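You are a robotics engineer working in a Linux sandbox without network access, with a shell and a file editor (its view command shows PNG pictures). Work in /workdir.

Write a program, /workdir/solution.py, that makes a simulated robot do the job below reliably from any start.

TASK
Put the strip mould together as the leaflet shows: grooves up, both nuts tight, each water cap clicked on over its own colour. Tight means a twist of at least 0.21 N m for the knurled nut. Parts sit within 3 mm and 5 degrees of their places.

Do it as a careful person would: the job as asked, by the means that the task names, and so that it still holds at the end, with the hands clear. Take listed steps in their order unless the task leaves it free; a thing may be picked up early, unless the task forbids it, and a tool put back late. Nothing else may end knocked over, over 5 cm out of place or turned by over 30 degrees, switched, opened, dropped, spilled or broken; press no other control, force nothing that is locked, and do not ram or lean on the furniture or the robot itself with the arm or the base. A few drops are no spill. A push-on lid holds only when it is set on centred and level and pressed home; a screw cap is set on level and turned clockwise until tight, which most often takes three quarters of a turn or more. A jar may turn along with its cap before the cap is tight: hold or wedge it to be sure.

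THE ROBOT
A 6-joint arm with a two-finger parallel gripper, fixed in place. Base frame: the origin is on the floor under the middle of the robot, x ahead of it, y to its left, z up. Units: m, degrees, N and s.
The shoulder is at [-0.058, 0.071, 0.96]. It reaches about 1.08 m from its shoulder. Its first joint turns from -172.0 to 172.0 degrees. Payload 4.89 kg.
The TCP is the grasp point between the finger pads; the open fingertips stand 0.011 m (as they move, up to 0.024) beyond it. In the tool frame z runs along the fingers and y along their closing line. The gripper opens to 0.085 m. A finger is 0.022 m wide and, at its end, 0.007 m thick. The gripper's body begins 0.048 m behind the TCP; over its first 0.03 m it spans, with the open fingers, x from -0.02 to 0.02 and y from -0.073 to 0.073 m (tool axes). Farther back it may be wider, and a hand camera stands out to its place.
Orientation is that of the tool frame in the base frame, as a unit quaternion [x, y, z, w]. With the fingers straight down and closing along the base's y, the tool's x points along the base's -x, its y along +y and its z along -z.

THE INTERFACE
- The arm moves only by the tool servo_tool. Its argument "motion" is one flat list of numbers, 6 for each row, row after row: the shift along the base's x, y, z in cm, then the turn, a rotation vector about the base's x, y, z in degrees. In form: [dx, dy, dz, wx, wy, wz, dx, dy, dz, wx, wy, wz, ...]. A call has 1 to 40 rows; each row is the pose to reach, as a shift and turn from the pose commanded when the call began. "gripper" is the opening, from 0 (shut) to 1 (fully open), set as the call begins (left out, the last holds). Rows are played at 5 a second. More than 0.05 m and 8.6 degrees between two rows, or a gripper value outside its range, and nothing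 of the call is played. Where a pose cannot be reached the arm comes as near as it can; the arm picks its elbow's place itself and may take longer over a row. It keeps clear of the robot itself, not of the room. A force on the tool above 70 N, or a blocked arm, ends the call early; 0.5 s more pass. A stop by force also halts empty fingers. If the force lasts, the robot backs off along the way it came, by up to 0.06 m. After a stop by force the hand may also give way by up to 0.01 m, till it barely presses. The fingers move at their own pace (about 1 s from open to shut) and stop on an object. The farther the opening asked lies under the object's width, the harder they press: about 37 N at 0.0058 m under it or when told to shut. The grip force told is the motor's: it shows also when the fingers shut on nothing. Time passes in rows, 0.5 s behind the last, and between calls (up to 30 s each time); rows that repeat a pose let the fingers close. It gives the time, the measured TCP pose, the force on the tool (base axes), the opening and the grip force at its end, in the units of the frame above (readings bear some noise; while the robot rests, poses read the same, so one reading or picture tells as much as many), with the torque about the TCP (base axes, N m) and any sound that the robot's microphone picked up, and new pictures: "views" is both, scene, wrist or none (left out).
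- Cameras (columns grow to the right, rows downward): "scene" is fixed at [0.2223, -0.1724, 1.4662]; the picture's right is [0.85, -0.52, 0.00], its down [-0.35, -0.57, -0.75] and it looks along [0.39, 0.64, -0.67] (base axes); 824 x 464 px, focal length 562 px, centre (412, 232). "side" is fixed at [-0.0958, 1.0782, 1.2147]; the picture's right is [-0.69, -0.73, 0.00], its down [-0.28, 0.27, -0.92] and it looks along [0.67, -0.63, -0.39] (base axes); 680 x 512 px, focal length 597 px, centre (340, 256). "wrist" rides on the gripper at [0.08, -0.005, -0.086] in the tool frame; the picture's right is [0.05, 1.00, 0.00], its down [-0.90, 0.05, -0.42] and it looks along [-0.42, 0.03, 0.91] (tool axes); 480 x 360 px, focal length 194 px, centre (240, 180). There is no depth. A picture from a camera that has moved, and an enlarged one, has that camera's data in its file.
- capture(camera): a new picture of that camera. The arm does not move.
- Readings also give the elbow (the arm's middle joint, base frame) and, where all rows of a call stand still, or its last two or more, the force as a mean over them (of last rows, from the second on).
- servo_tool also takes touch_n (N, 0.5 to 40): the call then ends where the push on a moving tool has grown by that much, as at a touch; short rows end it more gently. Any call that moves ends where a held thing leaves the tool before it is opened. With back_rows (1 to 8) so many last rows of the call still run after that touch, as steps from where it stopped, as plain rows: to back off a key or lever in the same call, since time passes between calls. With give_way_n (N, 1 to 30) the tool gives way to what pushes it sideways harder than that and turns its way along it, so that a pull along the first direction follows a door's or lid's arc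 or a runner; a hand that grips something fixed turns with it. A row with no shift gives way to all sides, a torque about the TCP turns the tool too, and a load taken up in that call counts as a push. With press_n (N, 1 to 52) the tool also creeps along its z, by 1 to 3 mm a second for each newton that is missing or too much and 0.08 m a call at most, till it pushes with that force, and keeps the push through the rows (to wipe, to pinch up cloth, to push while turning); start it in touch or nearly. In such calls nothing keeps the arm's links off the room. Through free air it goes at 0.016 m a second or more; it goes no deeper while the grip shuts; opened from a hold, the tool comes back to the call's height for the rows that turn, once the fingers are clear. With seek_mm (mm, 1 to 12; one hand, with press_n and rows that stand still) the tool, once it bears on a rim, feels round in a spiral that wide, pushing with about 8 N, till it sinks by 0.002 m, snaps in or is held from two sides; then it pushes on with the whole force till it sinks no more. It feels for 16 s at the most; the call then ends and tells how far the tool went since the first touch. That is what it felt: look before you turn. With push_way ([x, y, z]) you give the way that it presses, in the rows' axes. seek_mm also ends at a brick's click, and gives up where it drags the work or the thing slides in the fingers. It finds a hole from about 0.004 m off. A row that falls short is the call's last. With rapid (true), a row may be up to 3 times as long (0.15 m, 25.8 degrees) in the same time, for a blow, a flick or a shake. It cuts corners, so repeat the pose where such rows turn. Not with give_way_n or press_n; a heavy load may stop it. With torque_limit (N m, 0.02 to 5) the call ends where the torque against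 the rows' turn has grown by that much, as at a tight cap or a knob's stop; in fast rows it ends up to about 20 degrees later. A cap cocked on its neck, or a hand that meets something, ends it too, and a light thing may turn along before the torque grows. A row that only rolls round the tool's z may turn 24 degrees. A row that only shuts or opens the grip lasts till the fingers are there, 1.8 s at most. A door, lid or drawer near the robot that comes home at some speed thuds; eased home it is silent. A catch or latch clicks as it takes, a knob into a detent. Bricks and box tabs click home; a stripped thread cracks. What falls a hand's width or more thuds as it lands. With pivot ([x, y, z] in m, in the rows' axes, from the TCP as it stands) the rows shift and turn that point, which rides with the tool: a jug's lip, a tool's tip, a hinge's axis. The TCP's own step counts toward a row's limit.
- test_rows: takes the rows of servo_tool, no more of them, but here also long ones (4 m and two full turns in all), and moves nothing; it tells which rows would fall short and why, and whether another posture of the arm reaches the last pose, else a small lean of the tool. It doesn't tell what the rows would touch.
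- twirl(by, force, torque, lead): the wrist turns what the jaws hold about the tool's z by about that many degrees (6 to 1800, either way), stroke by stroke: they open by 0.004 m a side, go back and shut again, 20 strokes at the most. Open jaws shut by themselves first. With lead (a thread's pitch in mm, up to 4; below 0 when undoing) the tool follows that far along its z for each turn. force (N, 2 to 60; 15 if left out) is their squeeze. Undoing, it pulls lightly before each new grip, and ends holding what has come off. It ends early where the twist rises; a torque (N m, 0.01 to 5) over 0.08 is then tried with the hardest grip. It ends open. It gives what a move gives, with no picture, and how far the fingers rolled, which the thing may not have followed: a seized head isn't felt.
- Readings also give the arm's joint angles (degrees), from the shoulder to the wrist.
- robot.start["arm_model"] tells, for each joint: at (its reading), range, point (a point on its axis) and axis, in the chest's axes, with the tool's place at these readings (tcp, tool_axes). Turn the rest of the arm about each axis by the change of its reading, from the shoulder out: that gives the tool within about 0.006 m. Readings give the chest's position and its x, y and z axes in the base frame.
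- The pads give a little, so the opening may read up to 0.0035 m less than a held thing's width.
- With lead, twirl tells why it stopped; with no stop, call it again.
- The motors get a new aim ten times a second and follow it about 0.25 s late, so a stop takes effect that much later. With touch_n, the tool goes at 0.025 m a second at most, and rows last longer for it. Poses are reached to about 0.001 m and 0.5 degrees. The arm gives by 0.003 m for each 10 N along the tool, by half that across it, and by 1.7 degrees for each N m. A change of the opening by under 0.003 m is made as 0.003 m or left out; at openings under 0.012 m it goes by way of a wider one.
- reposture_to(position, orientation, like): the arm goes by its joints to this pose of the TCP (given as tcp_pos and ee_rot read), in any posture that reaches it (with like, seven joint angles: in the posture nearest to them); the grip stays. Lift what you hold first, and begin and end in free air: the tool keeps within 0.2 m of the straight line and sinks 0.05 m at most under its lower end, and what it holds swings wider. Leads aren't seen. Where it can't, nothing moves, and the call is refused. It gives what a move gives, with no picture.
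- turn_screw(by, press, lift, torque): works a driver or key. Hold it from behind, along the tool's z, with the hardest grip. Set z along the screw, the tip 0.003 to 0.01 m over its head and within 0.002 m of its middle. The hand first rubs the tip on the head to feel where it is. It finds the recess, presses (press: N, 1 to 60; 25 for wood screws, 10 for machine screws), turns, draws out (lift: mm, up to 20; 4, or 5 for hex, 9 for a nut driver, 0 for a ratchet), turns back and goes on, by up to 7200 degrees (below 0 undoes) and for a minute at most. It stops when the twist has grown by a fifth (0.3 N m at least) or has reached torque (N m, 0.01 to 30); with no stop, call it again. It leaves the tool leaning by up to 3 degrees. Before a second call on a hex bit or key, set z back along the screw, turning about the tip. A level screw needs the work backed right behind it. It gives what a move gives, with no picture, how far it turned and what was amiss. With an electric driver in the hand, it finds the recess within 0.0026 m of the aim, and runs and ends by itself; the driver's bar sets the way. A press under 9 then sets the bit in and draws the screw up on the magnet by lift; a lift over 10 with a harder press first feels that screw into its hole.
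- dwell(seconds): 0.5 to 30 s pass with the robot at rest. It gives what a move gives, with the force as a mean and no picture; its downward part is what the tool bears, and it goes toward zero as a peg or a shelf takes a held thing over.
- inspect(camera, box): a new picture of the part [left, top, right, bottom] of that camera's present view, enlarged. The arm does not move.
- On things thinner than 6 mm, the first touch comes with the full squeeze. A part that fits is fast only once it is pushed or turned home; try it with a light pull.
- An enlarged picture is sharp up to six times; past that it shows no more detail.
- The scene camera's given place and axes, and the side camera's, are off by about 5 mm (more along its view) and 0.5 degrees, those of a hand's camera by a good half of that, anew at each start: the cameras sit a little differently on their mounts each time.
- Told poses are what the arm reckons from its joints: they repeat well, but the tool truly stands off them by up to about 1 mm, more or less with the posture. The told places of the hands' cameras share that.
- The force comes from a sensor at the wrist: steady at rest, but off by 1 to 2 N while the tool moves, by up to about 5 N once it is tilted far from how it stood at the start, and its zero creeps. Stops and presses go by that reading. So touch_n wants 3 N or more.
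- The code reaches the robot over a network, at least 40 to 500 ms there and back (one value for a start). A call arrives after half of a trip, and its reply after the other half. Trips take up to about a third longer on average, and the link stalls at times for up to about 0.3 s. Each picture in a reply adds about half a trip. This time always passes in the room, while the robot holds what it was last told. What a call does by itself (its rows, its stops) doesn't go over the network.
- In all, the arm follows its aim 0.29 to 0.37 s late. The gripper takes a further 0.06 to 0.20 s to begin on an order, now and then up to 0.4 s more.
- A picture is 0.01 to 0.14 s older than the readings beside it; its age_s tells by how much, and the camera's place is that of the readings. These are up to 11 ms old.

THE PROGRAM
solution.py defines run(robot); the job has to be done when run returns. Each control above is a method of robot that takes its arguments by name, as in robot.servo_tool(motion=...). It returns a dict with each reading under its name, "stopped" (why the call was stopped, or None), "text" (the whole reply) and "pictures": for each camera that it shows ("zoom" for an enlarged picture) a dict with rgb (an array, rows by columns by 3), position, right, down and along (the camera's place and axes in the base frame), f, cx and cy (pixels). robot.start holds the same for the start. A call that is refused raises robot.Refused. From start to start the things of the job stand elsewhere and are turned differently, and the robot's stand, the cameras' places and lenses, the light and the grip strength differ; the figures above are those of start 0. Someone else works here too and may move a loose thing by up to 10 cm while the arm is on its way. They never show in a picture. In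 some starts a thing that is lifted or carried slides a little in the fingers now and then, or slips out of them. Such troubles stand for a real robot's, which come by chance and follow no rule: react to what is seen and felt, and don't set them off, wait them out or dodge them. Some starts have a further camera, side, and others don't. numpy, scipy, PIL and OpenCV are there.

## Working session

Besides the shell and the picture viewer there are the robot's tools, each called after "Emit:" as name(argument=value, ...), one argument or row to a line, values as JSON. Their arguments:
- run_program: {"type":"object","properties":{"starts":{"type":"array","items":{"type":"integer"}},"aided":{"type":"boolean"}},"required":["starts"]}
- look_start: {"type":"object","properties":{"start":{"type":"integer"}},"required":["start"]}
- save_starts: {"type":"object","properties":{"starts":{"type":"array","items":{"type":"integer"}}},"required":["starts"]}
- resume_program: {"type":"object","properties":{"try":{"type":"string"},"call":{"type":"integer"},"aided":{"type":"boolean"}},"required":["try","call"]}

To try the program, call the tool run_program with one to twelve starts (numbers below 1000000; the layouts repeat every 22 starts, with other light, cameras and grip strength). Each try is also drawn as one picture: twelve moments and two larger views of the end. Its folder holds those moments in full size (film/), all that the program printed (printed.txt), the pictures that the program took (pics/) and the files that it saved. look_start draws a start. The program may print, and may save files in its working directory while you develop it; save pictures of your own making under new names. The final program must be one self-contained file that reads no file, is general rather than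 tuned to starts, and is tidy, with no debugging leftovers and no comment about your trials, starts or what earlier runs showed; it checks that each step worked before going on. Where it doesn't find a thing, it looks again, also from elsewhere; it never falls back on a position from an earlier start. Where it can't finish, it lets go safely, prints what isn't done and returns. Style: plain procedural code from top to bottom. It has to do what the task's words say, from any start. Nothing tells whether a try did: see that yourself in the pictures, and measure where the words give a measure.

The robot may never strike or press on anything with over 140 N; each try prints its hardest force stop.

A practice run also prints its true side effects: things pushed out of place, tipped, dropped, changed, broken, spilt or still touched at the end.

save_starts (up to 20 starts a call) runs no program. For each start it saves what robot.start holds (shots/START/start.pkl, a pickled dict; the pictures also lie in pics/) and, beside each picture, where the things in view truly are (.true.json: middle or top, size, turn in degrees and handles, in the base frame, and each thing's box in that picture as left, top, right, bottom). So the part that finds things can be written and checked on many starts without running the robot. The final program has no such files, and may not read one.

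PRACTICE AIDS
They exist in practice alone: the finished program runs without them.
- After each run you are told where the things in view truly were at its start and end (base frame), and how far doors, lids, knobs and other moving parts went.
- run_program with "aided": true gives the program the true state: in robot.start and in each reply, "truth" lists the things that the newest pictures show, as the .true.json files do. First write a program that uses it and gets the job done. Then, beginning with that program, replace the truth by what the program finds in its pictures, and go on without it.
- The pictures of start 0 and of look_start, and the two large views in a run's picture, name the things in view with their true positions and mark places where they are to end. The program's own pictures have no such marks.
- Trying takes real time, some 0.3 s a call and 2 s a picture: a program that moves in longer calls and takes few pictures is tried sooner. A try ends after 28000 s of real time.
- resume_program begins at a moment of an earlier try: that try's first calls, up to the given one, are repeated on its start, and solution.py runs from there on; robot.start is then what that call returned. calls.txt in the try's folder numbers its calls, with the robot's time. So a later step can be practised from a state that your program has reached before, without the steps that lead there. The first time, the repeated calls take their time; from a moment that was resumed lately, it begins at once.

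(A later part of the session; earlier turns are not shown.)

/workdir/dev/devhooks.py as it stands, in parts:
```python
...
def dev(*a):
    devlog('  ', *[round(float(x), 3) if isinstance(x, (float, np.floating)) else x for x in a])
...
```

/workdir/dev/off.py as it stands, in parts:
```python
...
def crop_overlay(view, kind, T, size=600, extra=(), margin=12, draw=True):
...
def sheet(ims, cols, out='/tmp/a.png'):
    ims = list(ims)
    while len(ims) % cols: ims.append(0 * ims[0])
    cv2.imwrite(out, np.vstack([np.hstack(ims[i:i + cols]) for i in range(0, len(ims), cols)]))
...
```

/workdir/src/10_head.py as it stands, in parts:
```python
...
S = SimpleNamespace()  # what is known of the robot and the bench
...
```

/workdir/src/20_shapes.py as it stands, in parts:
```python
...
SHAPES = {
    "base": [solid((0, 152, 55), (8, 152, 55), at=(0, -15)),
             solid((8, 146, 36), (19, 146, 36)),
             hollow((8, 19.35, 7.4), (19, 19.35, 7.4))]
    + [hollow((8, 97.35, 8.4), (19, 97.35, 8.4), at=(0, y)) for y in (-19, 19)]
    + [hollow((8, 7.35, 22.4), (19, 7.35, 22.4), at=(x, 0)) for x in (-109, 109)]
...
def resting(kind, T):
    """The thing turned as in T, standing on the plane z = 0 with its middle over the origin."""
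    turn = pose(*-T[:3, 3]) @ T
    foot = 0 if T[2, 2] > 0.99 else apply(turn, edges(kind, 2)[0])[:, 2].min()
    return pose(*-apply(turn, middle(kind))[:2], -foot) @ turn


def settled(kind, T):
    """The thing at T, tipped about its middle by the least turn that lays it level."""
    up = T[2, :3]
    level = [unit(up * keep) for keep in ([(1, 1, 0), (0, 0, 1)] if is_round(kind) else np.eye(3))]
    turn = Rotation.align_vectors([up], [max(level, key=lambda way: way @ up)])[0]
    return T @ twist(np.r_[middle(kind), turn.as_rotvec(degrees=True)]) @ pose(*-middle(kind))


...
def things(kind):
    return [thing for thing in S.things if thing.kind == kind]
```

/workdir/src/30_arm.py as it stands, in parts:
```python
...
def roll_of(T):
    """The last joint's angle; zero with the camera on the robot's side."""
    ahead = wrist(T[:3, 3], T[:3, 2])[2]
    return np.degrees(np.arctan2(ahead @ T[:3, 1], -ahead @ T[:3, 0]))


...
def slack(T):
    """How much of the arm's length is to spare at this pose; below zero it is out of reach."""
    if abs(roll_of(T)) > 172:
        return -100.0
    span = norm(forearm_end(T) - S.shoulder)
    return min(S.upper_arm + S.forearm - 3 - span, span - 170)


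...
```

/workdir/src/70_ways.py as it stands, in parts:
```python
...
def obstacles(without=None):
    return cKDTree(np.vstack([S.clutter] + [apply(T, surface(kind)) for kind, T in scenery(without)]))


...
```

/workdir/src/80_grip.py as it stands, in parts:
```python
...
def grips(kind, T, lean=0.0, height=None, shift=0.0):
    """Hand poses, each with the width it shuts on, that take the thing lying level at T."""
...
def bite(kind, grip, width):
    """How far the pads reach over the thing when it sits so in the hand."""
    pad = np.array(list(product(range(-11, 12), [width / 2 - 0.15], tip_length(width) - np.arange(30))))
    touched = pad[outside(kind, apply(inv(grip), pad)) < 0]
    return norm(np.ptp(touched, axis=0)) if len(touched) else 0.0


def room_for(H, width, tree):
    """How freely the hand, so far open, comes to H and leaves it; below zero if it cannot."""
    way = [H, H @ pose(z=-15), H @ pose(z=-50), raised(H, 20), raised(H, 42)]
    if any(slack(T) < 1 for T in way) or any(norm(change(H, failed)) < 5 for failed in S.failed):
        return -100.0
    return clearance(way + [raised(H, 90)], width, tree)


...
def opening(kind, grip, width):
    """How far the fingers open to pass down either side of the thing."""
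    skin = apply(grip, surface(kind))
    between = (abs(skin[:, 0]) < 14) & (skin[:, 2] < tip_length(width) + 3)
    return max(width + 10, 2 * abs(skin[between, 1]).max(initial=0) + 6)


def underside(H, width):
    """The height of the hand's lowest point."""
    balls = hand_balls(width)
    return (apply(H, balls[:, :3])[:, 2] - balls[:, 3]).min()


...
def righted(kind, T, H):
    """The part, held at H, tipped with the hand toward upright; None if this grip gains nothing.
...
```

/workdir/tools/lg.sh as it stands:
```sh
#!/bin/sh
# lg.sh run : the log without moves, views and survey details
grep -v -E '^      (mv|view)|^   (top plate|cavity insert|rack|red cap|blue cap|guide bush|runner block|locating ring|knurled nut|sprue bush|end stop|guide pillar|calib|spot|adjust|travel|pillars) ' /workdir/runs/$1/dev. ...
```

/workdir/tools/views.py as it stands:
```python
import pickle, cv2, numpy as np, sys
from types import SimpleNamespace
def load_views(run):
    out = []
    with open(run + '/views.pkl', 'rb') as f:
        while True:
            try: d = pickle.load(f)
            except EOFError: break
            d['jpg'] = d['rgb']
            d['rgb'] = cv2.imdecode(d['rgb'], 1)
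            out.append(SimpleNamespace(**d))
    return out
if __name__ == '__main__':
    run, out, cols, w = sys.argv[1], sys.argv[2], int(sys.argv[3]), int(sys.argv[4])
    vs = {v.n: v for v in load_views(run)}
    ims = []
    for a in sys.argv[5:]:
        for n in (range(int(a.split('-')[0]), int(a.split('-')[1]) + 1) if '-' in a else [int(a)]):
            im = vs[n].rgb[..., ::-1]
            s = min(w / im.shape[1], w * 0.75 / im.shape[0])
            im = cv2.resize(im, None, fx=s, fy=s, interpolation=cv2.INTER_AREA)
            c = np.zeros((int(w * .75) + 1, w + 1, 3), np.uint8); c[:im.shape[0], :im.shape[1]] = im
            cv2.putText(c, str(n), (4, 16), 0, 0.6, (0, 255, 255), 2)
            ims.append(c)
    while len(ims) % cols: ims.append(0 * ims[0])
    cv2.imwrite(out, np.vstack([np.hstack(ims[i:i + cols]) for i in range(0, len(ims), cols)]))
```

```bash
cd /workdir && cat /tmp/t25.txt; for r in 90 91 92 93 94 95 96 97 98 99 100 101; do echo == $r; tools/lg.sh 034_start$r | grep -E 'DROP|TROUBLE|STRAY|bring' | grep -v 'on purpose'; done
```

```text
029_start82 cavity insert first [(1.18, [-225.0, 14.0, 8.0]), (0.47, [-230.0, -47.0, 95.0])]
029_start82 cavity insert tidied [(1.18, [-225.0, 14.0, 8.0]), (1.14, [-195.0, -92.0, 11.0])]
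028_start0 runner block first [(1.13, [-125.0, -32.0, 31.0]), (0.54, [34.0, -87.0, 7.0])]
028_start0 runner block tidied [(0.54, [34.0, -87.0, 7.0]), (0.41, [-438.0, -89.0, 7.0])]
028_start0 end stop first [(1.03, [38.0, -88.0, 7.0]), (0.68, [-123.0, -35.0, 31.0])]
028_start0 end stop tidied [(1.04, [38.0, -88.0, 7.0]), (0.68, [-453.0, -90.0, 7.0])]
028_start0 guide pillar first [(0.92, [123.0, -13.0, 48.0]), (0.66, [41.0, -87.0, 27.0])]
028_start0 guide pillar tidied [(0.71, [-401.0, 52.0, 6.0]), (0.61, [-125.0, -252.0, 6.0])]
028_start4 runner block first [(0.97, [37.0, -66.0, 20.0]), (0.4, [-25.0, 0.0, 31.0])]
028_start4 runner block tidied [(0.36, [415.0, -209.0, 21.0]), (0.34, [-424.0, -243.0, 7.0])]
028_start4 end stop first [(0.74, [-21.0, -3.0, 28.0]), (0.7, [-21.0, -3.0, 28.0])]
028_start4 end stop tidied [(0.62, [-424.0, -247.0, 7.0]), (0.62, [-424.0, -247.0, 7.0])]
028_start4 guide pillar first [(0.53, [-17.0, -6.0, 34.0]), (0.51, [-17.0, -6.0, 34.0])]
028_start4 guide pillar tidied [(0.68, [-407.0, -234.0, 28.0]), (0.64, [404.0, -254.0, 6.0])]
028_start9 locating ring first [(1.03, [-33.0, 14.0, 47.0]), (1.01, [-33.0, 14.0, 47.0])]
028_start9 locating ring tidied [(0.7, [-485.0, -23.0, 20.0]), (0.69, [403.0, -210.0, 20.0])]
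028_start9 sprue bush first [(0.89, [-128.0, -49.0, 19.0]), (0.59, [-30.0, 24.0, 41.0])]
028_start9 sprue bush tidied [(0.68, [-480.0, -69.0, 11.0]), (0.68, [-480.0, -69.0, 11.0])]
028_start9 red cap first [(1.17, [134.0, -68.0, 17.0]), (0.47, [-128.0, -48.0, 25.0])]
028_start9 red cap tidied [(0.45, [-473.0, -67.0, 8.0]), (0.43, [-478.0, -11.0, 8.0])]
028_start12 red cap first [(1.07, [113.0, -103.0, 8.0]), (0.54, [15.0, -54.0, 16.0])]
028_start12 red cap tidied [(1.07, [113.0, -103.0, 8.0]), (0.51, [-527.0, -96.0, 8.0])]
028_start12 guide bush first [(1.03, [14.0, -55.0, 18.0]), (0.35, [112.0, -103.0, 9.0])]
028_start12 guide bush tidied [(0.35, [112.0, -103.0, 9.0]), (0.33, [-423.0, 42.0, 13.0])]
028_start12 sprue bush first [(0.88, [-136.0, -52.0, 18.0]), (0.56, [14.0, -55.0, 17.0])]
028_start12 sprue bush tidied [(0.64, [-507.0, 54.0, 10.0]), (0.64, [-530.0, -94.0, 10.0])]
028_start16 guide bush first [(0.95, [-176.0, -9.0, 9.0]), (0.44, [18.0, -77.0, 12.0])]
028_start16 guide bush tidied [(1.13, [-176.0, -9.0, 9.0]), (0.34, [-24.0, -137.0, 9.0])]
028_start16 blue cap first [(1.08, [-25.0, -136.0, 8.0]), (0.87, [235.0, 15.0, 9.0])]
== 90
DROP cavity insert [-258. -61. 73.] 6 21
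 STRAY cavity insert 0.843 0.595 [-256.5 -59. 11.5] [-0. -0. 1.] True
 bring cavity insert awkward_grips False 40.0 [-0. 7. 1. 16. 0. 0.] 4 -146.03 [-395. 53.] [-281. -64.] [0. 0. 1.] [-0. -0. 1.]
DROP end stop [-201. -224. 48.] 5 20
 STRAY end stop 0.673 0.563 [-196. -219.2 11.2] [0. 0. 1.] True
 bring end stop awkward_grips False 0.0 None 4 7.703 [-196. -219.] [-201. -207.] [0. 0. 1.] [-0. -0. 1.]
DROP guide bush [397. -51. 41.] 2 15
 STRAY guide bush 0.1 0.503 [396.5 -51.5 9.7] [0. 0. 1.] False
DROP knurled nut [114. -56. 66.] 7 12
 STRAY knurled nut 0.812 0.402 [ -14. -263.8 14.9] [ 0.02 1. -0. ] True
 bring knurled nut awkward_grips False 40.0 None 4 164.227 [ -7. -267.] [ -9. -207.] [ 0. 1. -0.] [-0. 0. 1.]
== 91
 bring end stop awkward_grips False 24.0 None 4 14.668 [-429. 30.] [-361. -47.] [0. 0. 1.] [-0. -0. 1.]
DROP guide pillar [227. -49. 27.] 2 8
 STRAY guide pillar 0.513 0.603 [194.2 -38.2 17.8] [-0.77 -0.42 0.48] False
 bring guide pillar awkward_grips False 11.084 None 4 110.507 [172. -28.] [295. -31.] [-0.8 -0.4 0.5] [ 0. -0. 1.]
DROP locating ring [ 204. -138. 60.] 5 15
 STRAY locating ring 0.707 0.605 [ 196.1 -132.5 4.2] [-0. 0. 1.] True
DROP blue cap [ 87. -84. 39.] 8 18
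 STRAY blue cap 0.877 0.709 [ 66.9 -82.8 9.3] [0. 0. 1.] False
DROP blue cap [111. -94. 39.] 4 9
 STRAY blue cap 0.894 0.691 [107.9 -92.5 8.9] [-0. 0. 1.] True
== 92
DROP guide pillar [208. 3. 29.] 4 9
 STRAY guide pillar 0.326 0.452 [191.4 2.6 29.1] [0. 0. 1.] True
DROP guide bush [-109. -118. 74.] 11 21
 STRAY guide bush 0.899 0.566 [-138.9 -119.1 9.6] [-0. 0. -1.] True
 bring guide bush awkward_grips False 48.0 None 2 -113.718 [-139. -119.] [-144. -119.] [-0. 0. -1.] [ 0.9 -0.5 -0. ]
TROUBLE the fingers did not shut on the guide bush
 STRAY guide bush 0.759 0.538 [-193.3 -105.9 9.6] [ 0. -0. -1.] True
 bring guide bush awkward_grips False 48.0 None 2 -130.037 [-193. -106.] [-193. -118.] [ 0. -0. -1.] [ 0.9 -0.5 -0. ]
 bring guide bush awkward_grips False 40.0 None 4 73.901 [-193. -118.] [-201. -111.] [ 0.9 -0.5 -0. ] [0. 0. 1.]
TROUBLE the sprue bush has slipped out of the fingers
 STRAY sprue bush 0.1 0.566 [ 334.7 -142.2 11.7] [0. 0. 1.] True
DROP blue cap [ 268. -233. 24.] 1 13
 STRAY blue cap 0.1 0.684 [ 267.8 -233.3 9.2] [-0. 0. 1.] True
DROP red cap [ 260. -178. 23.] 1 11
 STRAY red cap 0.1 0.777 [ 261.1 -179.1 9.2] [ 0. -0. 1.] True
== 93
DROP runner block [-122. -85. 48.] 6 13
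 STRAY runner block 0.862 0.577 [-121.8 -86.2 11.4] [0. 0. 1.] True
DROP cavity insert [-40. -39. 73.] 12 19
 STRAY cavity insert 0.744 0.66 [-13.3 -0.7 68.4] [0. 0. 1.] False
 bring cavity insert awkward_grips False 40.0 [-0. 7. 1. 16. 0. 0.] 4 -141.179 [-318. -58.] [-201. -175.] [0. 0. 1.] [-0. -0. 1.]
 bring end stop awkward_grips False 8.0 None 4 5.503 [-209. -81.] [-201. -176.] [0. 0. 1.] [0. 0. 1.]
 bring end stop awkward_grips False 32.0 None 4 -147.052 [-239. -1.] [-201. -176.] [0. 0. 1.] [-0. 0. 1.]
TROUBLE the guide pillar does not go in
 bring guide bush awkward_grips False 16.0 None 4 -62.959 [233. 258.] [295. 241.] [0. 0. 1.] [ 0. -0. 1.]
DROP blue cap [-111. -57. 68.] 18 22
 STRAY blue cap 0.109 0.84 [270. 137.9 8.3] [ 0.01 -0.03 1. ] False
TROUBLE the blue cap cannot be gripped
 STRAY blue cap 0.11 0.79 [270.1 137.7 8.3] [-0.01 0. 1. ] False
TROUBLE the blue cap cannot be gripped
 STRAY blue cap 0.112 0.781 [269.7 138. 8.3] [-0.03 -0.01 1. ] False
TROUBLE the blue cap cannot be gripped
 STRAY blue cap 0.109 0.744 [269.9 137.8 8.5] [ 0.01 -0.01 1. ] False
TROUBLE the blue cap cannot be gripped
== 94
DROP cavity insert [-164. -78. 72.] 8 24
 STRAY cavity insert 0.86 0.638 [-170.5 -80. 10.8] [0. 0. 1.] True
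 bring end stop awkward_grips False 8.0 None 4 -162.586 [-313. 50.] [-264. 17.] [0. 0. 1.] [ 0. -0. 1.]
DROP guide pillar [-126. -35. 47.] 20 24
 STRAY guide pillar 0.493 0.679 [-125.9 -23.8 46.5] [0. 0. 1.] False
DROP guide pillar [162. -13. 27.] 3 7
 STRAY guide pillar 0.341 0.532 [157.8 -12.2 27.3] [-0. 0. 1.] True
TROUBLE the top plate has slipped out of the fingers
 STRAY top plate 0.1 0.542 [ -12.6 -156.2 6.1] [0. 0. 1.] True
 bring guide bush awkward_grips False 24.0 None 4 -162.375 [-329. 104.] [-249. 33.] [0. 0. 1.] [-0. 0. 1.]
 bring knurled nut awkward_grips False 40.0 None 4 155.329 [-379. 126.] [-265. 17.] [0. 0. 1.] [-0. 0. 1.]
DROP knurled nut [-351. 99. 27.] 3 9
 STRAY knurled nut 0.826 0.584 [-349. 98.2 6.9] [-0. 0. 1.] True
 bring knurled nut awkward_grips False 24.0 None 4 157.456 [-349. 98.] [-265. 17.] [-0. 0. 1.] [0. 0. 1.]
== 95
 bring cavity insert awkward_grips False 24.0 None 4 -145.005 [-275. 25.] [-233. -63.] [0. 0. 1.] [-0. -0. 1.]
DROP cavity insert [-247. -34. 27.] 4 8
 STRAY cavity insert 0.808 0.619 [-243.5 -41.5 11.5] [-0. 0. 1.] True
TROUBLE the fingers met something
 STRAY cavity insert 0.078 0.591 [-271.3 12.2 11.5] [ 0. -0. 1.] True
 bring cavity insert awkward_grips False 24.0 None 4 -144.85 [-271. 12.] [-233. -63.] [ 0. -0. 1.] [0. 0. 1.]
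 bring end stop awkward_grips False 24.0 None 4 -14.801 [-354. -19.] [-249. -79.] [0. 0. 1.] [0. 0. 1.]
DROP sprue bush [ 7. -79. 51.] 20 26
 STRAY sprue bush 0.422 0.566 [ 11.9 -77. 12.7] [-0.37 0.06 0.93] False
DROP knurled nut [-17. -76. 66.] 13 21
 STRAY knurled nut 0.649 0.404 [ -16.4 -115.7 7.4] [ 0. -0. -1.] True
 bring knurled nut awkward_grips False 40.0 None 4 -79.569 [ -16. -116.] [ -1. -111.] [ 0. -0. -1.] [ 1. -0. -0.]
 bring knurled nut awkward_grips False 40.0 None 4 -38.336 [ -1. -111.] [ -9. -111.] [ 1. -0. -0.] [-0. -0. 1.]
 bring knurled nut awkward_grips False 24.0 None 4 -58.571 [258. 186.] [327. 177.] [0. 0. 1.] [ 0. -0. 1.]
DROP blue cap [243. -51. 49.] 12 20
 STRAY blue cap 0.745 0.563 [245. -50.8 10. ] [-0. 0. 1.] False
== 96
TROUBLE the runner block is not where it was
 STRAY runner block 0.859 0.481 [ 126.6 -224.2 11.5] [-0. 0. 1.] True
 bring cavity insert awkward_grips False 24.0 [-0. 3. 0. 8. 0. 0.] 4 -100.637 [-395. -125.] [-314. -127.] [0. 0. 1.] [0. 0. 1.]
 bring end stop canted_grips False 40.947 [ -2. -9. 2. -21. 5. -3.] 2 75.488 [-292. 151.] [-217. 1.] [0. 0. 1.] [ 0. -0. 1.]
DROP guide pillar [194. 45. 48.] 3 26
 STRAY guide pillar 0.186 0.432 [211.8 45.6 47.3] [-0. 0. 1.] False
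DROP locating ring [358. -22. 25.] 1 19
 STRAY locating ring 0.1 0.519 [358.9 -21.6 4.9] [ 0. -0.01 1. ] False
DROP blue cap [222. -78. 49.] 5 17
 STRAY blue cap 0.869 0.502 [202. -78.4 9.7] [-0. -0.01 1. ] False
 bring blue cap awkward_grips False 0.361 None 4 -164.862 [202. -78.] [ 231. -111.] [-0. -0. 1.] [-0. -0. 1.]
DROP red cap [-21. -66. 39.] 9 13
 STRAY red cap 0.874 0.589 [-23.5 -65.1 17.7] [-0. -0. 1.] False
== 97
DROP runner block [-259. -72. 48.] 4 17
 STRAY runner block 0.881 0.538 [-258.1 -93.1 7.1] [0. 1. 0.] True
 bring runner block awkward_grips False 40.0 None 4 69.075 [-255. -82.] [-249. -79.] [0. 1. 0.] [-0. 0. 1.]
DROP end stop [-158. -112. 48.] 9 22
 STRAY end stop 0.857 0.556 [-141.1 -115.7 18.5] [0.32 0.27 0.91] False
DROP guide bush [ 247. -187. 41.] 2 14
 STRAY guide bush 0.193 0.541 [-131.1 0.7 42. ] [ 0. -0.01 1. ] False
TROUBLE the guide bush has left its place
 STRAY guide bush 0.199 0.488 [132.6 -0.7 42.3] [-0.03 -0.01 1. ] False
TROUBLE the guide bush has left its place
 STRAY guide bush 0.194 0.293 [-128.4 4.8 37.7] [0.44 0.08 0.89] False
 STRAY guide bush 0.297 -0.03 [219.3 67. 8.5] [-0.08 -1. -0.02] False
DROP red cap [ 179. -153. 23.] 1 13
 STRAY red cap 0.096 0.68 [216.3 60.5 8.3] [-0.01 -0.02 1. ] False
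TROUBLE the red cap cannot be gripped
 STRAY red cap 0.1 0.728 [216.6 60.3 8.5] [-0.01 0.01 1. ] False
TROUBLE the red cap cannot be gripped
 STRAY red cap 0.1 0.757 [216.3 60.3 8.6] [-0.01 0. 1. ] False
TROUBLE the red cap cannot be gripped
 STRAY red cap 0.1 0.697 [216.8 60.4 8.4] [-0.01 0.01 1. ] False
TROUBLE the red cap cannot be gripped
== 98
DROP runner block [ -1. -37. 39.] 20 24
 STRAY runner block 0.922 0.498 [ 6.3 -56.1 15.2] [-0.01 -1. -0.03] False
 bring runner block awkward_grips False 41.601 None 4 22.91 [ 7. -44.] [ 71. -111.] [-0. -1. -0.] [ 0. -0. 1.]
DROP guide pillar [224. -23. 28.] 1 8
DROP locating ring [307. -45. 62.] 5 19
 STRAY locating ring 0.711 0.479 [302.1 -45. 4.4] [-0. -0. 1.] True
DROP blue cap [ 194. -118. 39.] 6 19
 STRAY blue cap 0.889 0.581 [ 148. -129.6 9.3] [-0. 0. -1.] True
 bring blue cap awkward_grips False 40.0 None 4 -139.693 [ 148. -130.] [ 145. -134.] [-0. 0. -1.] [-1. 0. 0.]
 bring blue cap awkward_grips False 48.0 None 4 21.708 [ 145. -134.] [ 151. -126.] [-1. 0. 0.] [-0. -0. 1.]
== 99
 bring runner block awkward_grips False 24.0 None 4 162.329 [-311. 98.] [-297. -31.] [0. 0. 1.] [0. 0. 1.]
TROUBLE the guide bush has slipped out of the fingers
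 STRAY guide bush 0.844 0.447 [322.3 11.3 9.7] [ 0. -0. -1.] True
 bring guide bush awkward_grips False 40.0 None 2 -137.358 [322. 11.] [319. 10.] [ 0. -0. -1.] [-0.5 0.9 -0. ]
 bring guide bush awkward_grips False 40.0 None 4 -153.501 [319. 10.] [327. 17.] [-0.5 0.9 -0. ] [0. 0. 1.]
DROP guide bush [158. -28. 75.] 10 14
 STRAY guide bush 0.409 0.431 [163.6 -14.4 19.5] [ 0.23 0.62 -0.75] False
TROUBLE the guide bush cannot be gripped
 STRAY guide bush 0.424 0.414 [163.6 -14.4 19.4] [ 0.37 -0.54 -0.75] False
TROUBLE the guide bush cannot be gripped
 STRAY guide bush 0.413 0.447 [163.3 -14. 19.6] [-0.51 0.42 -0.75] False
TROUBLE the guide bush cannot be gripped
 STRAY guide bush 0.415 0.429 [163.5 -14.4 19.6] [ 0.18 0.63 -0.75] False
TROUBLE the guide bush cannot be gripped
== 100
 bring cavity insert awkward_grips False 16.0 None 4 -149.18 [-275. 65.] [-217. 17.] [0. 0. 1.] [ 0. -0. 1.]
DROP cavity insert [-275. 65. 26.] 2 7
 STRAY cavity insert 0.629 0.671 [-289.1 64. 7.4] [ 0. -1. -0.02] False
 bring cavity insert awkward_grips False 40.185 None 4 -150.795 [-278. 63.] [-228. 14.] [ 0. -1. -0.] [-1. -0. 0.]
 bring cavity insert awkward_grips False 40.0 None 4 -94.253 [-228. 14.] [-217. 17.] [-1. -0. 0.] [-0. 0. 1.]
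 bring end stop awkward_grips False 8.0 None 4 155.163 [-422. -103.] [-345. -112.] [0. 0. 1.] [-0. 0. 1.]
DROP end stop [-422. -102. 26.] 1 8
 STRAY end stop 0.1 0.56 [-421.6 -101.9 10.6] [0. 0. 1.] True
 bring end stop awkward_grips False 8.0 None 4 154.796 [-422. -102.] [-345. -111.] [0. 0. 1.] [-0. 0. 1.]
 bring end stop awkward_grips False 24.0 None 4 -151.776 [-428. -48.] [-328. -79.] [0. 0. 1.] [0. 0. 1.]
TROUBLE the guide pillar has slipped out of the fingers
DROP top plate [ 16. -117. 71.] 6 12
 STRAY top plate 0.763 0.56 [ 15.2 -111.5 5.7] [-0. 0. 1.] False
TROUBLE the blue cap has slipped out of the fingers
 STRAY blue cap 0.895 0.692 [-335.8 -76.4 8.7] [0. 0. 1.] True
== 101
DROP runner block [ 21. -79. 28.] 9 16
 STRAY runner block 0.902 0.559 [ 17.2 -95. 6.9] [-0. 1. 0.] True
 bring runner block awkward_grips False 48.0 None 4 108.904 [ 17. -84.] [ 7. -207.] [-0. 1. 0.] [-0. 0. 1.]
DROP end stop [ 266. -108. 57.] 7 20
 STRAY end stop 0.428 0.599 [ 251.5 -111.2 6.9] [ 0. -1. -0.] True
 bring end stop awkward_grips True 0.0 None 4 -62.043 [ 262. -112.] [ 274. -108.] [ 0. -1. -0.] [-0. -1. 0.]
 bring end stop awkward_grips False 40.0 None 2 7.909 [ 274. -108.] [ 279. -111.] [-0. -1. 0.] [-0. -0. 1.]
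DROP guide bush [ 271. -273. 56.] 3 21
 STRAY guide bush 0.1 0.479 [ 273.1 -270.2 10.1] [0. 0. 1.] True
DROP blue cap [-35. -78. 39.] 12 17
 STRAY blue cap 0.882 0.542 [-34.1 -78.8 8.9] [-0. 0. 1.] True
```

```bash
cd /workdir && tools/lg.sh 034_start93 | grep -v still | awk '/===== blue cap/{p=1} p' | head -40; echo; tools/lg.sh 034_start97 | grep -v still | awk '/===== guide bush/{p=1} p' | head -150
```

```text
===== blue cap [-110. -56.]
 plan 0 14.369
 there blue cap 0.66 [ 0.09 -0.45 0. 0. 0. 0. ]
 there blue cap 0.624 [0.42 0.4 0. 0. 0. 0. ]
 grip -0.016 [-0.43 -0.49 -0.14 0. 0. 0. ]
DROP blue cap [-111. -57. 68.] 18 22
TROUBLE dropped on purpose
 follow base 0.623 [ 0.41 0.56 0. 0. 0. -0. ]
 lump blue cap 0.541 0.565 [-110.7 -56.4 29.7] [-0.01 0.01 1. ]
 lump blue cap 0.109 0.862 [269.7 137.1 9. ] [-0. -0. 1.]
 lump blue cap 0.099 0.251 [-53.2 -25.5 51.8] [ 0.33 -0.7 -0.63]
 lump blue cap 0.095 0.308 [-56.2 -25.8 47.5] [-0.59 0.78 0.2 ]
 lump blue cap 0.1 0.094 [343.6 96.8 9. ] [ 0. -0. 1.]
 STRAY blue cap 0.109 0.84 [270. 137.9 8.3] [ 0.01 -0.03 1. ] False
 pillar -45 0.157
 pillar 0 0.172
 pillar 45 0.168
 STOCK lacking {} []
===== blue cap [-110. -56.]
TROUBLE the blue cap cannot be gripped
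 follow base 0.681 [-0.01 -0.11 0. 0. 0. 0. ]
 lump blue cap 0.546 0.652 [-110.8 -56. 28.8] [0. 0.01 1. ]
 lump blue cap 0.11 0.872 [269.7 137.2 9. ] [-0. 0. 1.]
 lump blue cap 0.099 0.347 [-73.3 -37.8 39.6] [0.37 0.77 0.52]
 lump blue cap 0.097 0.196 [-53.8 -24. 48.9] [ 0.8 -0.05 -0.59]
 lump blue cap 0.1 0.872 [269.6 137.3 9. ] [-0. 0. 1.]
 STRAY blue cap 0.11 0.79 [270.1 137.7 8.3] [-0.01 0. 1. ] False
 pillar -45 0.178
 pillar 0 0.165
 pillar 45 0.16
 STOCK lacking {} []
===== blue cap [-110. -56.]
TROUBLE the blue cap cannot be gripped
 follow base 0.66 [-0.24 -0.14 0. 0. 0. 0. ]
 lump blue cap 0.549 0.558 [-110.9 -55.8 28.7] [-0. 0.01 1. ]
 lump blue cap 0.112 0.919 [269.6 137.6 8.5] [ 0.03 -0. 1. ]
 lump blue cap 0.1 -0.023 [-91.6 -35.1 63.2] [0.29 0.65 0.7 ]
 lump blue cap 0.098 0.672 [-69.6 -16.6 28.5] [-0.65 0.58 0.5 ]
 lump blue cap 0.1 0.861 [269.5 137.5 9. ] [ 0. -0. 1.]
 STRAY blue cap 0.112 0.781 [269.7 138. 8.3] [-0.03 -0.01 1. ] False

===== guide bush [-132. 0.]
 plan 0 10.427
 there guide bush 0.631 [ 0.03 -0.47 0. 0. 0. 0. ]
 there guide bush 0.612 [0. 0.57 0. 0. 0. 0. ]
 grip -0.635 [-0.79 -0. -0.29 0. 0. 0. ]
 load guide bush 0.641 [ 0.54 -0.03 0. 0. 0.01 0. ] 0.677 [ 0.47 -0.06 0.57 0. 1.93 0. ]
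 base 0.544 [-0.43 -0.01 0.01 0. 0. 0.24]
 LOWERED guide bush (0, 0) [ 0.16 0.3 -0.06 0.1 0.03 -0.26] -0.063
 seated guide bush 0.8 [-0.08 0.49 0. 0. 0. 0. ]
===== guide bush [132. 0.]
 plan 0 10.496
 there guide bush 0.546 [-0.36 0.22 0. 0. 0. 0. ]
 there guide bush 0.589 [-0.04 0.26 0. 0. 0. 0. ]
 grip 0.265 [-0.36 0.04 -0.7 0. 0. 0. ]
DROP guide bush [ 247. -187. 41.] 2 14
TROUBLE dropped on purpose
 follow base 0.632 [-0.01 0.36 0. 0. 0. 0.05]
 lump guide bush 0.311 0.293 [214.5 65.5 29.3] [-0.81 -0.44 0.38]
 lump guide bush 0.214 0.191 [222.1 16.8 28.8] [ 0.96 -0.18 0.21]
 lump guide bush 0.193 0.652 [-131.4 0.6 41.5] [0.03 0.01 1. ]
 lump guide bush 0.146 0.184 [-5.4 1.9 58. ] [ 0.01 0.77 -0.64]
 lump guide bush 0.1 0.458 [ 247.1 -188.1 10.3] [-0. -0. 1.]
 STRAY guide bush 0.193 0.541 [-131.1 0.7 42. ] [ 0. -0.01 1. ] False
 pillar -45 0.193
 pillar 0 0.186
 pillar 45 0.18
 STOCK lacking {} []
===== guide bush [132. 0.]
 plan 0 5.243
 there guide bush 0.701 [0.18 0. 0. 0. 0. 0. ]
 there guide bush 0.578 [0.06 0.21 0. 0. 0. 0. ]
 grip -0.635 [-0.02 -0.17 0.24 0. 0. 0. ]
 load guide bush 0.508 [ 0.34 0.6 0.01 -0. 0.1 0. ] 0.693 [ 0.35 0.58 0.9 -0. 3.06 0. ]
 base 0.503 [ 0.59 -0.41 0.07 0. 0. -0.1 ]
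 LOWERED guide bush (0, 0) [ 0.1 0.08 -0.46 -0.05 -0.16 0.01] -0.458
 seated guide bush 0.75 [0.49 0.08 0. 0. 0. 0. ]
===== sprue bush [0. 0.]
 plan 0 10.609
 there sprue bush 0.751 [0.43 0.09 0. 0. 0. 0. ]
 there sprue bush 0.763 [ 0.47 -0.05 0. 0. 0. 0. ]
 grip -0.256 [ 0.21 -0.47 -0.2 0. 0. 0. ]
 load sprue bush 0.711 [-0.28 0.4 -0.01 0. -0.01 0. ] 0.758 [ 0.26 0.42 -0.74 0. 0.03 0. ]
 base 0.544 [-0.4 0.4 0.1 0. 0. 0.06]
 LOWERED sprue bush (0, 0) [ 0.21 0.23 0.15 0.12 0.04 -0.16] 0.153
 seated sprue bush 0.743 [0.49 0.08 0. 0. 0. 0. ]
===== locating ring [0. 0.]
 plan 0 10.019
 there locating ring 0.552 [0.21 0.07 0. 0. 0. 0. ]
 there locating ring 0.476 [ 0.09 -0.06 0. 0. 0. 0. ]
 grip -0.165 [ 0.09 -0.09 -0.53 0. 0. 0. ]
 load locating ring 0.6 [ 0.14 -0.06 -0.01 0. -0.02 0. ] 0.598 [ 0.56 -0.05 -0.54 0. 1.46 0. ]
 base 0.584 [ 0.19 -0.05 0.07 0. 0. 0.03]
 LOWERED locating ring (0, 0) [-0.01 0.42 -0.08 0.12 0.05 -0.19] -0.081
 seated locating ring 0.747 [-0.08 0.49 0. 0. 0. 0. ]
===== knurled nut [-63. 0.]
 plan 0 12.86
 there knurled nut 0.471 [-0.57 0.21 0. 0. 0. 0. ]
 there knurled nut 0.503 [ 0.26 -0. 0. 0. 0. 0. ]
 grip -0.242 [ 0.37 -0.3 0.19 0. 0. 0. ]
 load knurled nut 0.585 [-0.3 -0.1 0.01 0. 0.04 0. ] 0.655 [ 0.03 -0.09 -0.11 -0. 1.51 0. ]
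 base 0.573 [ 0.06 0.19 0.01 0. 0. -0.03]
 LOWERED knurled nut (0, 0) [-0.32 0.79 8.8 0.18 0.06 0.06] 8.802
 seated knurled nut 0.527 [0. 0. 0. 0. 0. 0.]
 seated guide bush 0.187 [-1.64 0.74 0. 0. 0. 0. ]
 seated locating ring 0.711 [-0.08 0.49 0. 0. 0. 0. ]
 seated knurled nut 0.542 [-0.57 0.41 0. 0. 0. 0. ]
 seated sprue bush 0.759 [0. 0. 0. 0. 0. 0.]
 seated guide bush 0.692 [0.99 0.16 0. 0. 0. 0. ]
TROUBLE the guide bush has left its place
 follow base 0.627 [0.11 0.52 0. 0. 0. 0.02]
 lump guide bush 0.317 0.308 [212.5 64.3 31.1] [-0.81 -0.44 0.39]
 lump guide bush 0.214 0.181 [225.6 17.9 28.6] [-0.96 0.03 -0.27]
 lump guide bush 0.199 0.52 [132.1 -1.1 42.4] [-0.02 -0.06 1. ]
 lump guide bush 0.089 0.039 [236.1 8.3 80.6] [ 0.47 -0.52 0.71]
 STRAY guide bush 0.199 0.488 [132.6 -0.7 42.3] [-0.03 -0.01 1. ] False
 pillar -45 0.215
 pillar 0 0.187
 pillar 45 0.19
 STOCK lacking {} []
===== guide bush [-132. 0.]
 plan 0 5.772
 there guide bush 0.735 [ 0.05 -0.1 0. 0. 0. 0. ]
 there guide bush 0.531 [0.16 0.27 0. 0. 0. 0. ]
 grip -0.357 [-0.65 -0.24 -0.3 0. 0. 0. ]
 load guide bush 0.491 [ 0.38 -0.05 0.01 0. 0.09 -0. ] 0.635 [ 0.43 -0.11 0.88 -0. 2.95 -0. ]
 base 0.558 [ 0.51 0.04 0.01 0. 0. -0.03]
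 LOWERED guide bush (0, 0) [-0.17 0.81 -0.37 -0.23 -0.15 -0.27] -0.37
 seated guide bush 0.74 [-0.57 0.41 0. 0. 0. 0. ]
===== knurled nut [63. 0.]
 plan 0 12.801
 there knurled nut 0.472 [-0.1 -0.19 0. 0. 0. 0. ]
 there knurled nut 0.502 [0.23 0.14 0. 0. 0. 0. ]
 grip 0.358 [-0.17 -0.22 -0.11 0. 0. 0. ]
 load knurled nut 0.561 [-0.19 -0.17 0.01 -0. 0.04 -0. ] 0.627 [ 0.18 -0.17 -0.11 -0. 1.8 -0. ]
 base 0.578 [ 0.21 -0.61 0.04 0. 0. 0.04]
 LOWERED knurled nut (0, 0) [ 0.18 0.66 8.7 0.07 0.01 -0.2 ] 8.702
 seated knurled nut 0.572 [-0.08 0.49 0. 0. 0. 0. ]
 seated locating ring 0.74 [-0.65 0.91 0. 0. 0. 0. ]
 seated knurled nut 0.51 [-0.16 0.99 0. 0. 0. 0. ]
 seated knurled nut 0.525 [-0.65 0.91 0. 0. 0. 0. ]
 seated sprue bush 0.74 [-0.65 0.91 0. 0. 0. 0. ]
 seated guide bush 0.18 [1.24 1.72 0. 0. 0. 0. ]
 seated guide bush 0.761 [-0.65 0.91 0. 0. 0. 0. ]
TROUBLE the guide bush has left its place
 follow base 0.649 [ 0.62 0.53 0. 0. 0. -0.01]
 lump guide bush 0.297 0.263 [204.3 62.8 31.5] [-0.82 -0.44 0.37]
 lump guide bush 0.208 0.183 [220.3 11.4 32. ] [-0.44 0.85 -0.29]
 lump guide bush 0.194 0.424 [-129.6 3.1 41.7] [ 0.54 -0.07 0.84]
 lump guide bush 0.076 0.29 [-92.3 12.8 55.1] [-0.59 0.71 0.4 ]
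 STRAY guide bush 0.194 0.293 [-128.4 4.8 37.7] [0.44 0.08 0.89] False
 STRAY guide bush 0.297 -0.03 [219.3 67. 8.5] [-0.08 -1. -0.02] False
 pillar -45 0.197
 pillar 0 0.175
 pillar 45 0.176
 STOCK lacking {} []
===== guide bush [132. 0.]
 plan 0 10.496
 there guide bush 0.571 [-0.49 -0.09 0. 0. 0. 0. ]
 there guide bush 0.586 [0.02 0.2 0. 0. 0. 0. ]
 grip 0.265 [-0.22 -0.04 0.11 0. 0. 0. ]
 load guide bush 0.611 [ 0.24 -0.18 -0. -0. 0.02 0. ] 0.662 [ 0.43 -0.18 0.23 -0. 2.05 0. ]
 base 0.454 [ 0.16 -0.9 -0.05 0. 0. 0.2 ]
 LOWERED guide bush (0, 0) [ 0.29 0.05 -0.36 0.25 -0.18 -0.16] -0.359
 seated guide bush 0.809 [0.41 0.57 0. 0. 0. 0. ]
===== blue cap [-111. -57.]
 plan 0 14.45
 there blue cap 0.625 [-0.04 -0.75 0. 0. 0. 0. ]
 there blue cap 0.592 [0.39 0.41 0. 0. 0. 0. ]
 grip -0.032 [-0.08 -0.28 -0.12 0. 0. 0. ]
 load blue cap 0.557 [ 0.08 -0.2 -0.01 0. 0.03 -0. ] 0.636 [ 0.9 -0.19 -1. 0. 0.38 -0. ]
 base 0.465 [ 0.23 1.2 -0.03 0. 0. -0.27]
 LOWERED blue cap (0, 0) [-0.38 0.3 0.49 -0.19 0.19 0.33] 0.491
 PRESSED blue cap 20.24 -0.192 True
 seated blue cap 0.613 [-0.41 -0.57 0. 0. 0. 0. ]
===== red cap [-56. -57.]
 plan 0 14.554
 there red cap 0.658 [-0.42 0.59 0. 0. 0. 0. ]
 there red cap 0.601 [-0.06 0.2 0. 0. 0. 0. ]
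 grip -0.032 [-0.18 -0.01 0.08 0. 0. 0. ]
DROP red cap [ 179. -153. 23.] 1 13
TROUBLE dropped on purpose
 follow base 0.625 [-0.33 0.47 0. 0. 0. 0.06]
 lump red cap 0.096 0.671 [216.3 59.9 9.1] [ 0. -0. 1.]
 lump red cap 0.067 0.221 [-39. 2.3 60.9] [-0.57 0.42 0.71]
 lump red cap 0.065 0.266 [-131.4 -23. 55.6] [0.99 0.1 0. ]
 lump red cap 0.065 0.269 [228.9 18.8 8. ] [-0.44 -0.9 0. ]
 lump red cap 0.1 0.518 [ 179.7 -154.1 9.1] [-0. 0. 1.]
 STRAY red cap 0.096 0.68 [216.3 60.5 8.3] [-0.01 -0.02 1. ] False
 pillar -45 0.208
 pillar 0 0.174
```

```bash
cd /workdir && grep -n -E 'view|STRAY' runs/034_start99/dev.log | tail -6; cat > dev/t26.py <<'EOF'
exec(open('dev/off.py').read())
def load(run, ns):
    out = {}
    with open('/workdir/runs/' + run + '/views.pkl', 'rb') as f:
        while len(out) < len(ns):
            d = pickle.load(f)
            if d['n'] in ns: d['rgb'] = cv2.imdecode(d['rgb'], 1); out[d['n']] = SimpleNamespace(**d)
    d, sh = pickle.load(open('/workdir/runs/' + run + '/stock.pkl', 'rb'))
    S.__dict__.clear(); S.__dict__.update(d); SHAPES['leaflet'] = sh['leaflet']
    S.__dict__.update(out[ns[-1]].state); S.skins = {}
    return [out[n] for n in ns]
def strays(run):
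    out = []; n = 0
    for l in open('/workdir/runs/' + run + '/dev.log'):
        w = l.split()
        if w and w[0] == 'view': n = int(w[1])
        if w and w[0] == 'STRAY': out.append(n)
    return out
if __name__ == '__main__' and sys.argv[0].endswith('t26.py'):
    run = sys.argv[1]; n = strays(run)[int(sys.argv[2])]
    vs = load(run, [n - 2, n - 1, n]); th = S.things[-1]
    sheet([crop_overlay(v, th.kind, th.pose, 420, margin=80) for v in vs], 3)
EOF
python3 dev/t26.py 034_start99 -1
```

```text
661:      view 119 (1080, 1440) f 469 real 2504
663:      view 120 (1080, 1440) f 469 real 2509
681:      view 121 (360, 480) f 939 real 2594
684:      view 122 (360, 480) f 939 real 2597
687:      view 123 (360, 480) f 939 real 2600
688:   STRAY guide bush 0.415 0.429 [163.5 -14.4  19.6] [ 0.18  0.63 -0.75] False
```

View /tmp/a.png

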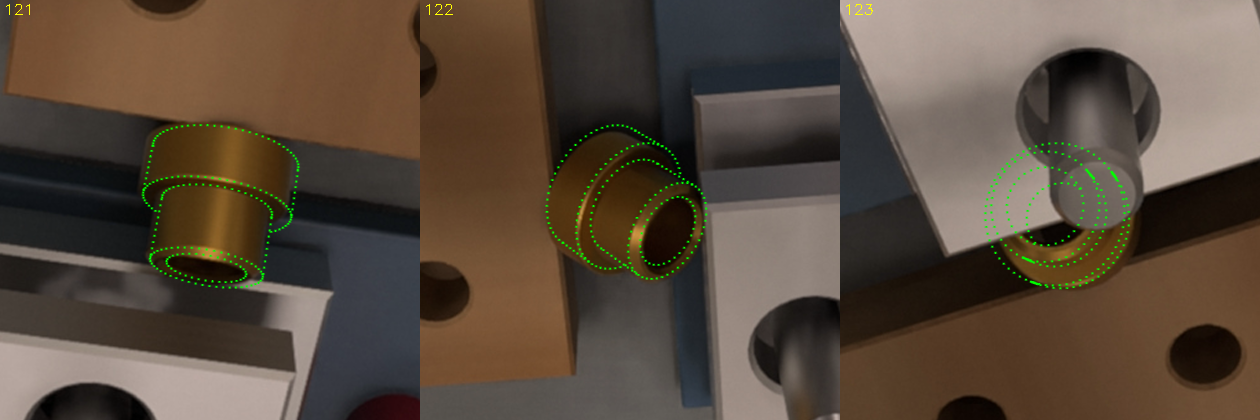

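```bash
cd /workdir && cat > dev/t27.py <<'EOF'
exec(open('dev/t26.py').read())
run = '034_start99'; n = strays(run)[-1]; load(run, [n]); th = S.things[-1]; kind, T = th.kind, th.pose; S.failed = []
print((inv(S.base) @ T).round(2))
tree = obstacles(th); level = settled(kind, T); R = []
t0 = time.time()
for lean, shift, height in product(range(-56, 57, 8), (-8, -4, 0, 4, 8), (-6.5, -4.5, -2.5, -0.5, 1.5, 3.5, 5.5, 9.5)):
    for H, width in grips(kind, level, lean, height, shift):
        grip = inv(H) @ level; start = T @ inv(grip)
        if start[2, 2] > -0.5 or slack(start) < 0: continue
        b = bite(kind, grip, width)
        if b < 4: continue
        room = room_for(start, opening(kind, grip, width), tree)
        if room > -0.5:
            rest = righted(kind, level, H)
            R.append((round(room, 1), lean, shift, height, round(b), round(roll_of(start)), None if rest is None else round(underside(rest @ inv(grip), width), 1), round(underside(resting(kind, level) @ inv(grip), width), 1)))
print(time.time() - t0)
for r in sorted(R, key=lambda r: -r[0])[:30]: print(*r)
EOF
python3 dev/t27.py
```

```text
[[  0.73   0.27   0.63 156.56]
 [  0.39  -0.92  -0.06 -14.76]
 [  0.56   0.28  -0.78  27.46]
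 [  0.     0.     0.     1.  ]]
74.91527700424194
3.3 24 -8 -0.5 4 -75 None 0.6
2.6 24 -8 -0.5 4 -62 None 0.6
2.2 -40 4 -4.5 6 111 1.9 -3.2
2.2 40 -4 -4.5 6 -69 9.2 -3.2
2.1 -16 8 -0.5 6 122 None 0.3
2.1 16 -8 -0.5 6 -58 None 0.3
2.0 -16 8 -0.5 6 109 None 0.3
2.0 16 -8 -0.5 6 -71 None 0.3
1.7 -24 4 -0.5 5 106 None 0.6
1.7 24 -4 -0.5 5 -74 None 0.6
1.6 -56 -4 3.5 5 94 3.5 4.7
1.6 -24 8 -2.5 5 105 None -1.4
1.6 24 -8 -2.5 5 -75 None -1.4
1.6 56 4 3.5 5 -86 3.5 -17.6
1.5 -32 4 -4.5 7 115 None -3.3
1.5 32 -4 -4.5 8 -65 None -3.3
1.3 -40 0 -0.5 4 87 -2.1 0.8
1.3 40 0 -0.5 4 -93 5.2 0.8
0.8 -56 0 -4.5 8 71 7.5 -3.3
0.8 -40 4 -6.5 7 111 1.9 -5.2
0.8 -24 8 -2.5 5 118 None -1.4
0.8 24 -8 -2.5 5 -62 None -1.4
0.8 40 -4 -6.5 7 -69 9.2 -5.2
0.8 56 0 -4.5 8 -109 7.5 -25.6
0.7 -48 0 -4.5 8 73 6.3 -3.2
0.7 -32 4 -2.5 5 115 None -1.3
0.7 -16 8 -2.5 7 122 None -1.7
0.7 16 -8 -2.5 7 -58 None -1.7
0.7 32 -4 -2.5 5 -65 None -1.3
0.7 48 0 -4.5 8 -107 6.3 -5.6
```

```bash
cd /workdir && tools/lg.sh 034_start93 | grep -v still | awk '/===== guide pillar/{p=1} /===== top plate/{p=0} p' | head -70; grep -h still runs/034_*/dev.log | awk '{print $2,$3,$4}' | sort -k3 -n | grep -v rack | head -12
```

```text
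===== guide pillar [-131. 0.]
 plan 6 15.152
 there guide pillar 0.685 [ 0.3 -0.07 0. 0. 0. 0. ]
 there guide pillar 0.549 [0.06 0.03 0. 0. 0. 0. ]
 grip 0.231 [ 0.39 -0.04 -0.01 0. 0. 0. ]
 load guide pillar 0.524 [ 0.03 0.11 0. -0. 0. 0. ] 0.644 [-4. -0.03 1.5 -0. -2.86 0. ]
 base 0.611 [-0.07 -0.19 -0.04 0. 0. 0.05]
 LOWERED guide pillar (0, 0) [ 0.49 0.34 10.68 0.07 0.1 0.24] 10.678
 load guide pillar 0.656 [ 0.34 -0.12 -0. 0. 0.03 -0. ] 0.505 [ 2.64 -0.09 5.93 0. 10.62 -0. ]
 base 0.587 [ 0.16 -0.05 -0.06 0. 0. 0. ]
 LOWERED guide pillar (0, 0) [ 0.55 0.15 10.56 0.05 0.08 0.24] 10.563
 load guide pillar 0.637 [-0.3 -0.21 -0. 0. 0.01 -0. ] 0.545 [ 2.38 -0.21 5.84 0. 10.98 0. ]
 base 0.592 [ 0.01 0.02 -0.07 0. 0. -0. ]
 LOWERED guide pillar (1.2, 0) [-0.37 0.03 10.75 0.04 0.07 0.24] 10.75
 load guide pillar 0.527 [ 0.14 -0.3 -0.01 0. 0.04 -0. ] 0.564 [ 0.84 -0.3 -0.42 0. 0.43 -0. ]
 base 0.592 [ 0.08 0.14 -0.07 0. 0. -0.04]
 LOWERED guide pillar (-1.2, 0) [ 0.26 0.37 10.32 0.01 0.04 0.28] 10.317
 load guide pillar 0.531 [ 0.07 0.11 -0. 0. 0.03 -0. ] 0.576 [ 5.02 0.08 4.69 0. 12.73 -0. ]
 base 0.583 [-0.02 0.04 -0.05 0. 0. 0.02]
 LOWERED guide pillar (0, 1.2) [-0.18 0.09 10.69 -0.01 0.02 0.26] 10.687
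 load guide pillar 0.564 [-0. 0.15 0. -0. -0.01 -0. ] 0.558 [-0.41 0.11 0.04 -0. -0.37 -0. ]
 base 0.57 [-0.01 -0.23 -0.05 0. 0. 0.02]
 LOWERED guide pillar (0, -1.2) [-0.16 0.46 10.49 -0.02 0.03 -0.26] 10.487
 load guide pillar 0.524 [-0.33 -0.48 0. 0. -0. -0. ] 0.509 [ 1.24 -0.38 6.44 0. 10.23 -0. ]
 base 0.596 [ 0.08 0.26 -0.02 0. 0. 0.01]
 LOWERED guide pillar (2.4, 0) [ 0.05 0.17 10.84 -0.02 0.03 -0.28] 10.839
 load guide pillar 0.575 [-0.17 0.35 -0. 0. 0.04 -0. ] 0.676 [ 4.03 0.39 -1.6 0. 3.05 -0. ]
 base 0.577 [-0.2 -0.04 -0.05 0. 0. -0.02]
 LOWERED guide pillar (-2.4, 0) [-0.01 -0.1 10.28 -0.04 0.01 -0.25] 10.282
TROUBLE the guide pillar does not go in
 load guide pillar 0.63 [-0.03 -0.46 -0.02 -0. 0.12 -0. ] 0.379 [14.18 0.12 -9.37 0. 22.46 0. ]
 follow base 0.709 [-0.18 0.32 0. 0. 0. 0.05]
 pillar -45 0.511
 pillar 0 0.578
 pillar 45 0.195
 STOCK lacking {} []
===== guide pillar [-131. 0.]
 plan 6 15.149
 there guide pillar 0.745 [ 0.32 -0.37 0. 0. 0. 0. ]
 there guide pillar 0.554 [0.31 0.17 0. 0. 0. 0. ]
 grip 0.231 [-0.03 -0.27 -0.56 0. 0. 0. ]
 load guide pillar 0.507 [ 0.11 -0.1 -0. 0. 0.02 0. ] 0.553 [-8.01 -0.52 3.9 0. -4.9 -0. ]
 base 0.601 [ 0.23 0.37 -0.03 0. 0. 0.01]
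 LOWERED guide pillar (0, 0) [-0.06 0.13 0.18 0.07 -0.12 -0.04] 0.176
 seated guide pillar 0.709 [0. 0. 0. 0. 0. 0.]
===== guide pillar [131. 0.]
 plan 0 15.157
 there guide pillar 0.574 [ 0.37 -0.26 0. 0. 0. 0. ]
 there guide pillar 0.564 [0.2 0.06 0. 0. 0. 0. ]
 grip 0.231 [ 0.21 -0.15 -0.05 0. 0. 0. ]
 load guide pillar 0.528 [-0.06 0.03 -0. 0. 0.06 0. ] 0.491 [ 4.58 0.08 5.53 0. 12.32 0. ]
 base 0.614 [ 0.08 -0.69 0.02 0. 0. -0.01]
 LOWERED guide pillar (0, 0) [-0.19 0.37 -0.11 -0.05 -0.03 -0.08] -0.113
 seated guide pillar 0.769 [-0.08 0.49 0. 0. 0. 0. ]
guide bush 0.222
guide bush 0.255
knurled nut 0.385
sprue bush 0.389
knurled nut 0.398
sprue bush 0.398
sprue bush 0.418
sprue bush 0.42
guide pillar 0.424
knurled nut 0.426
knurled nut 0.427
guide pillar 0.432
```

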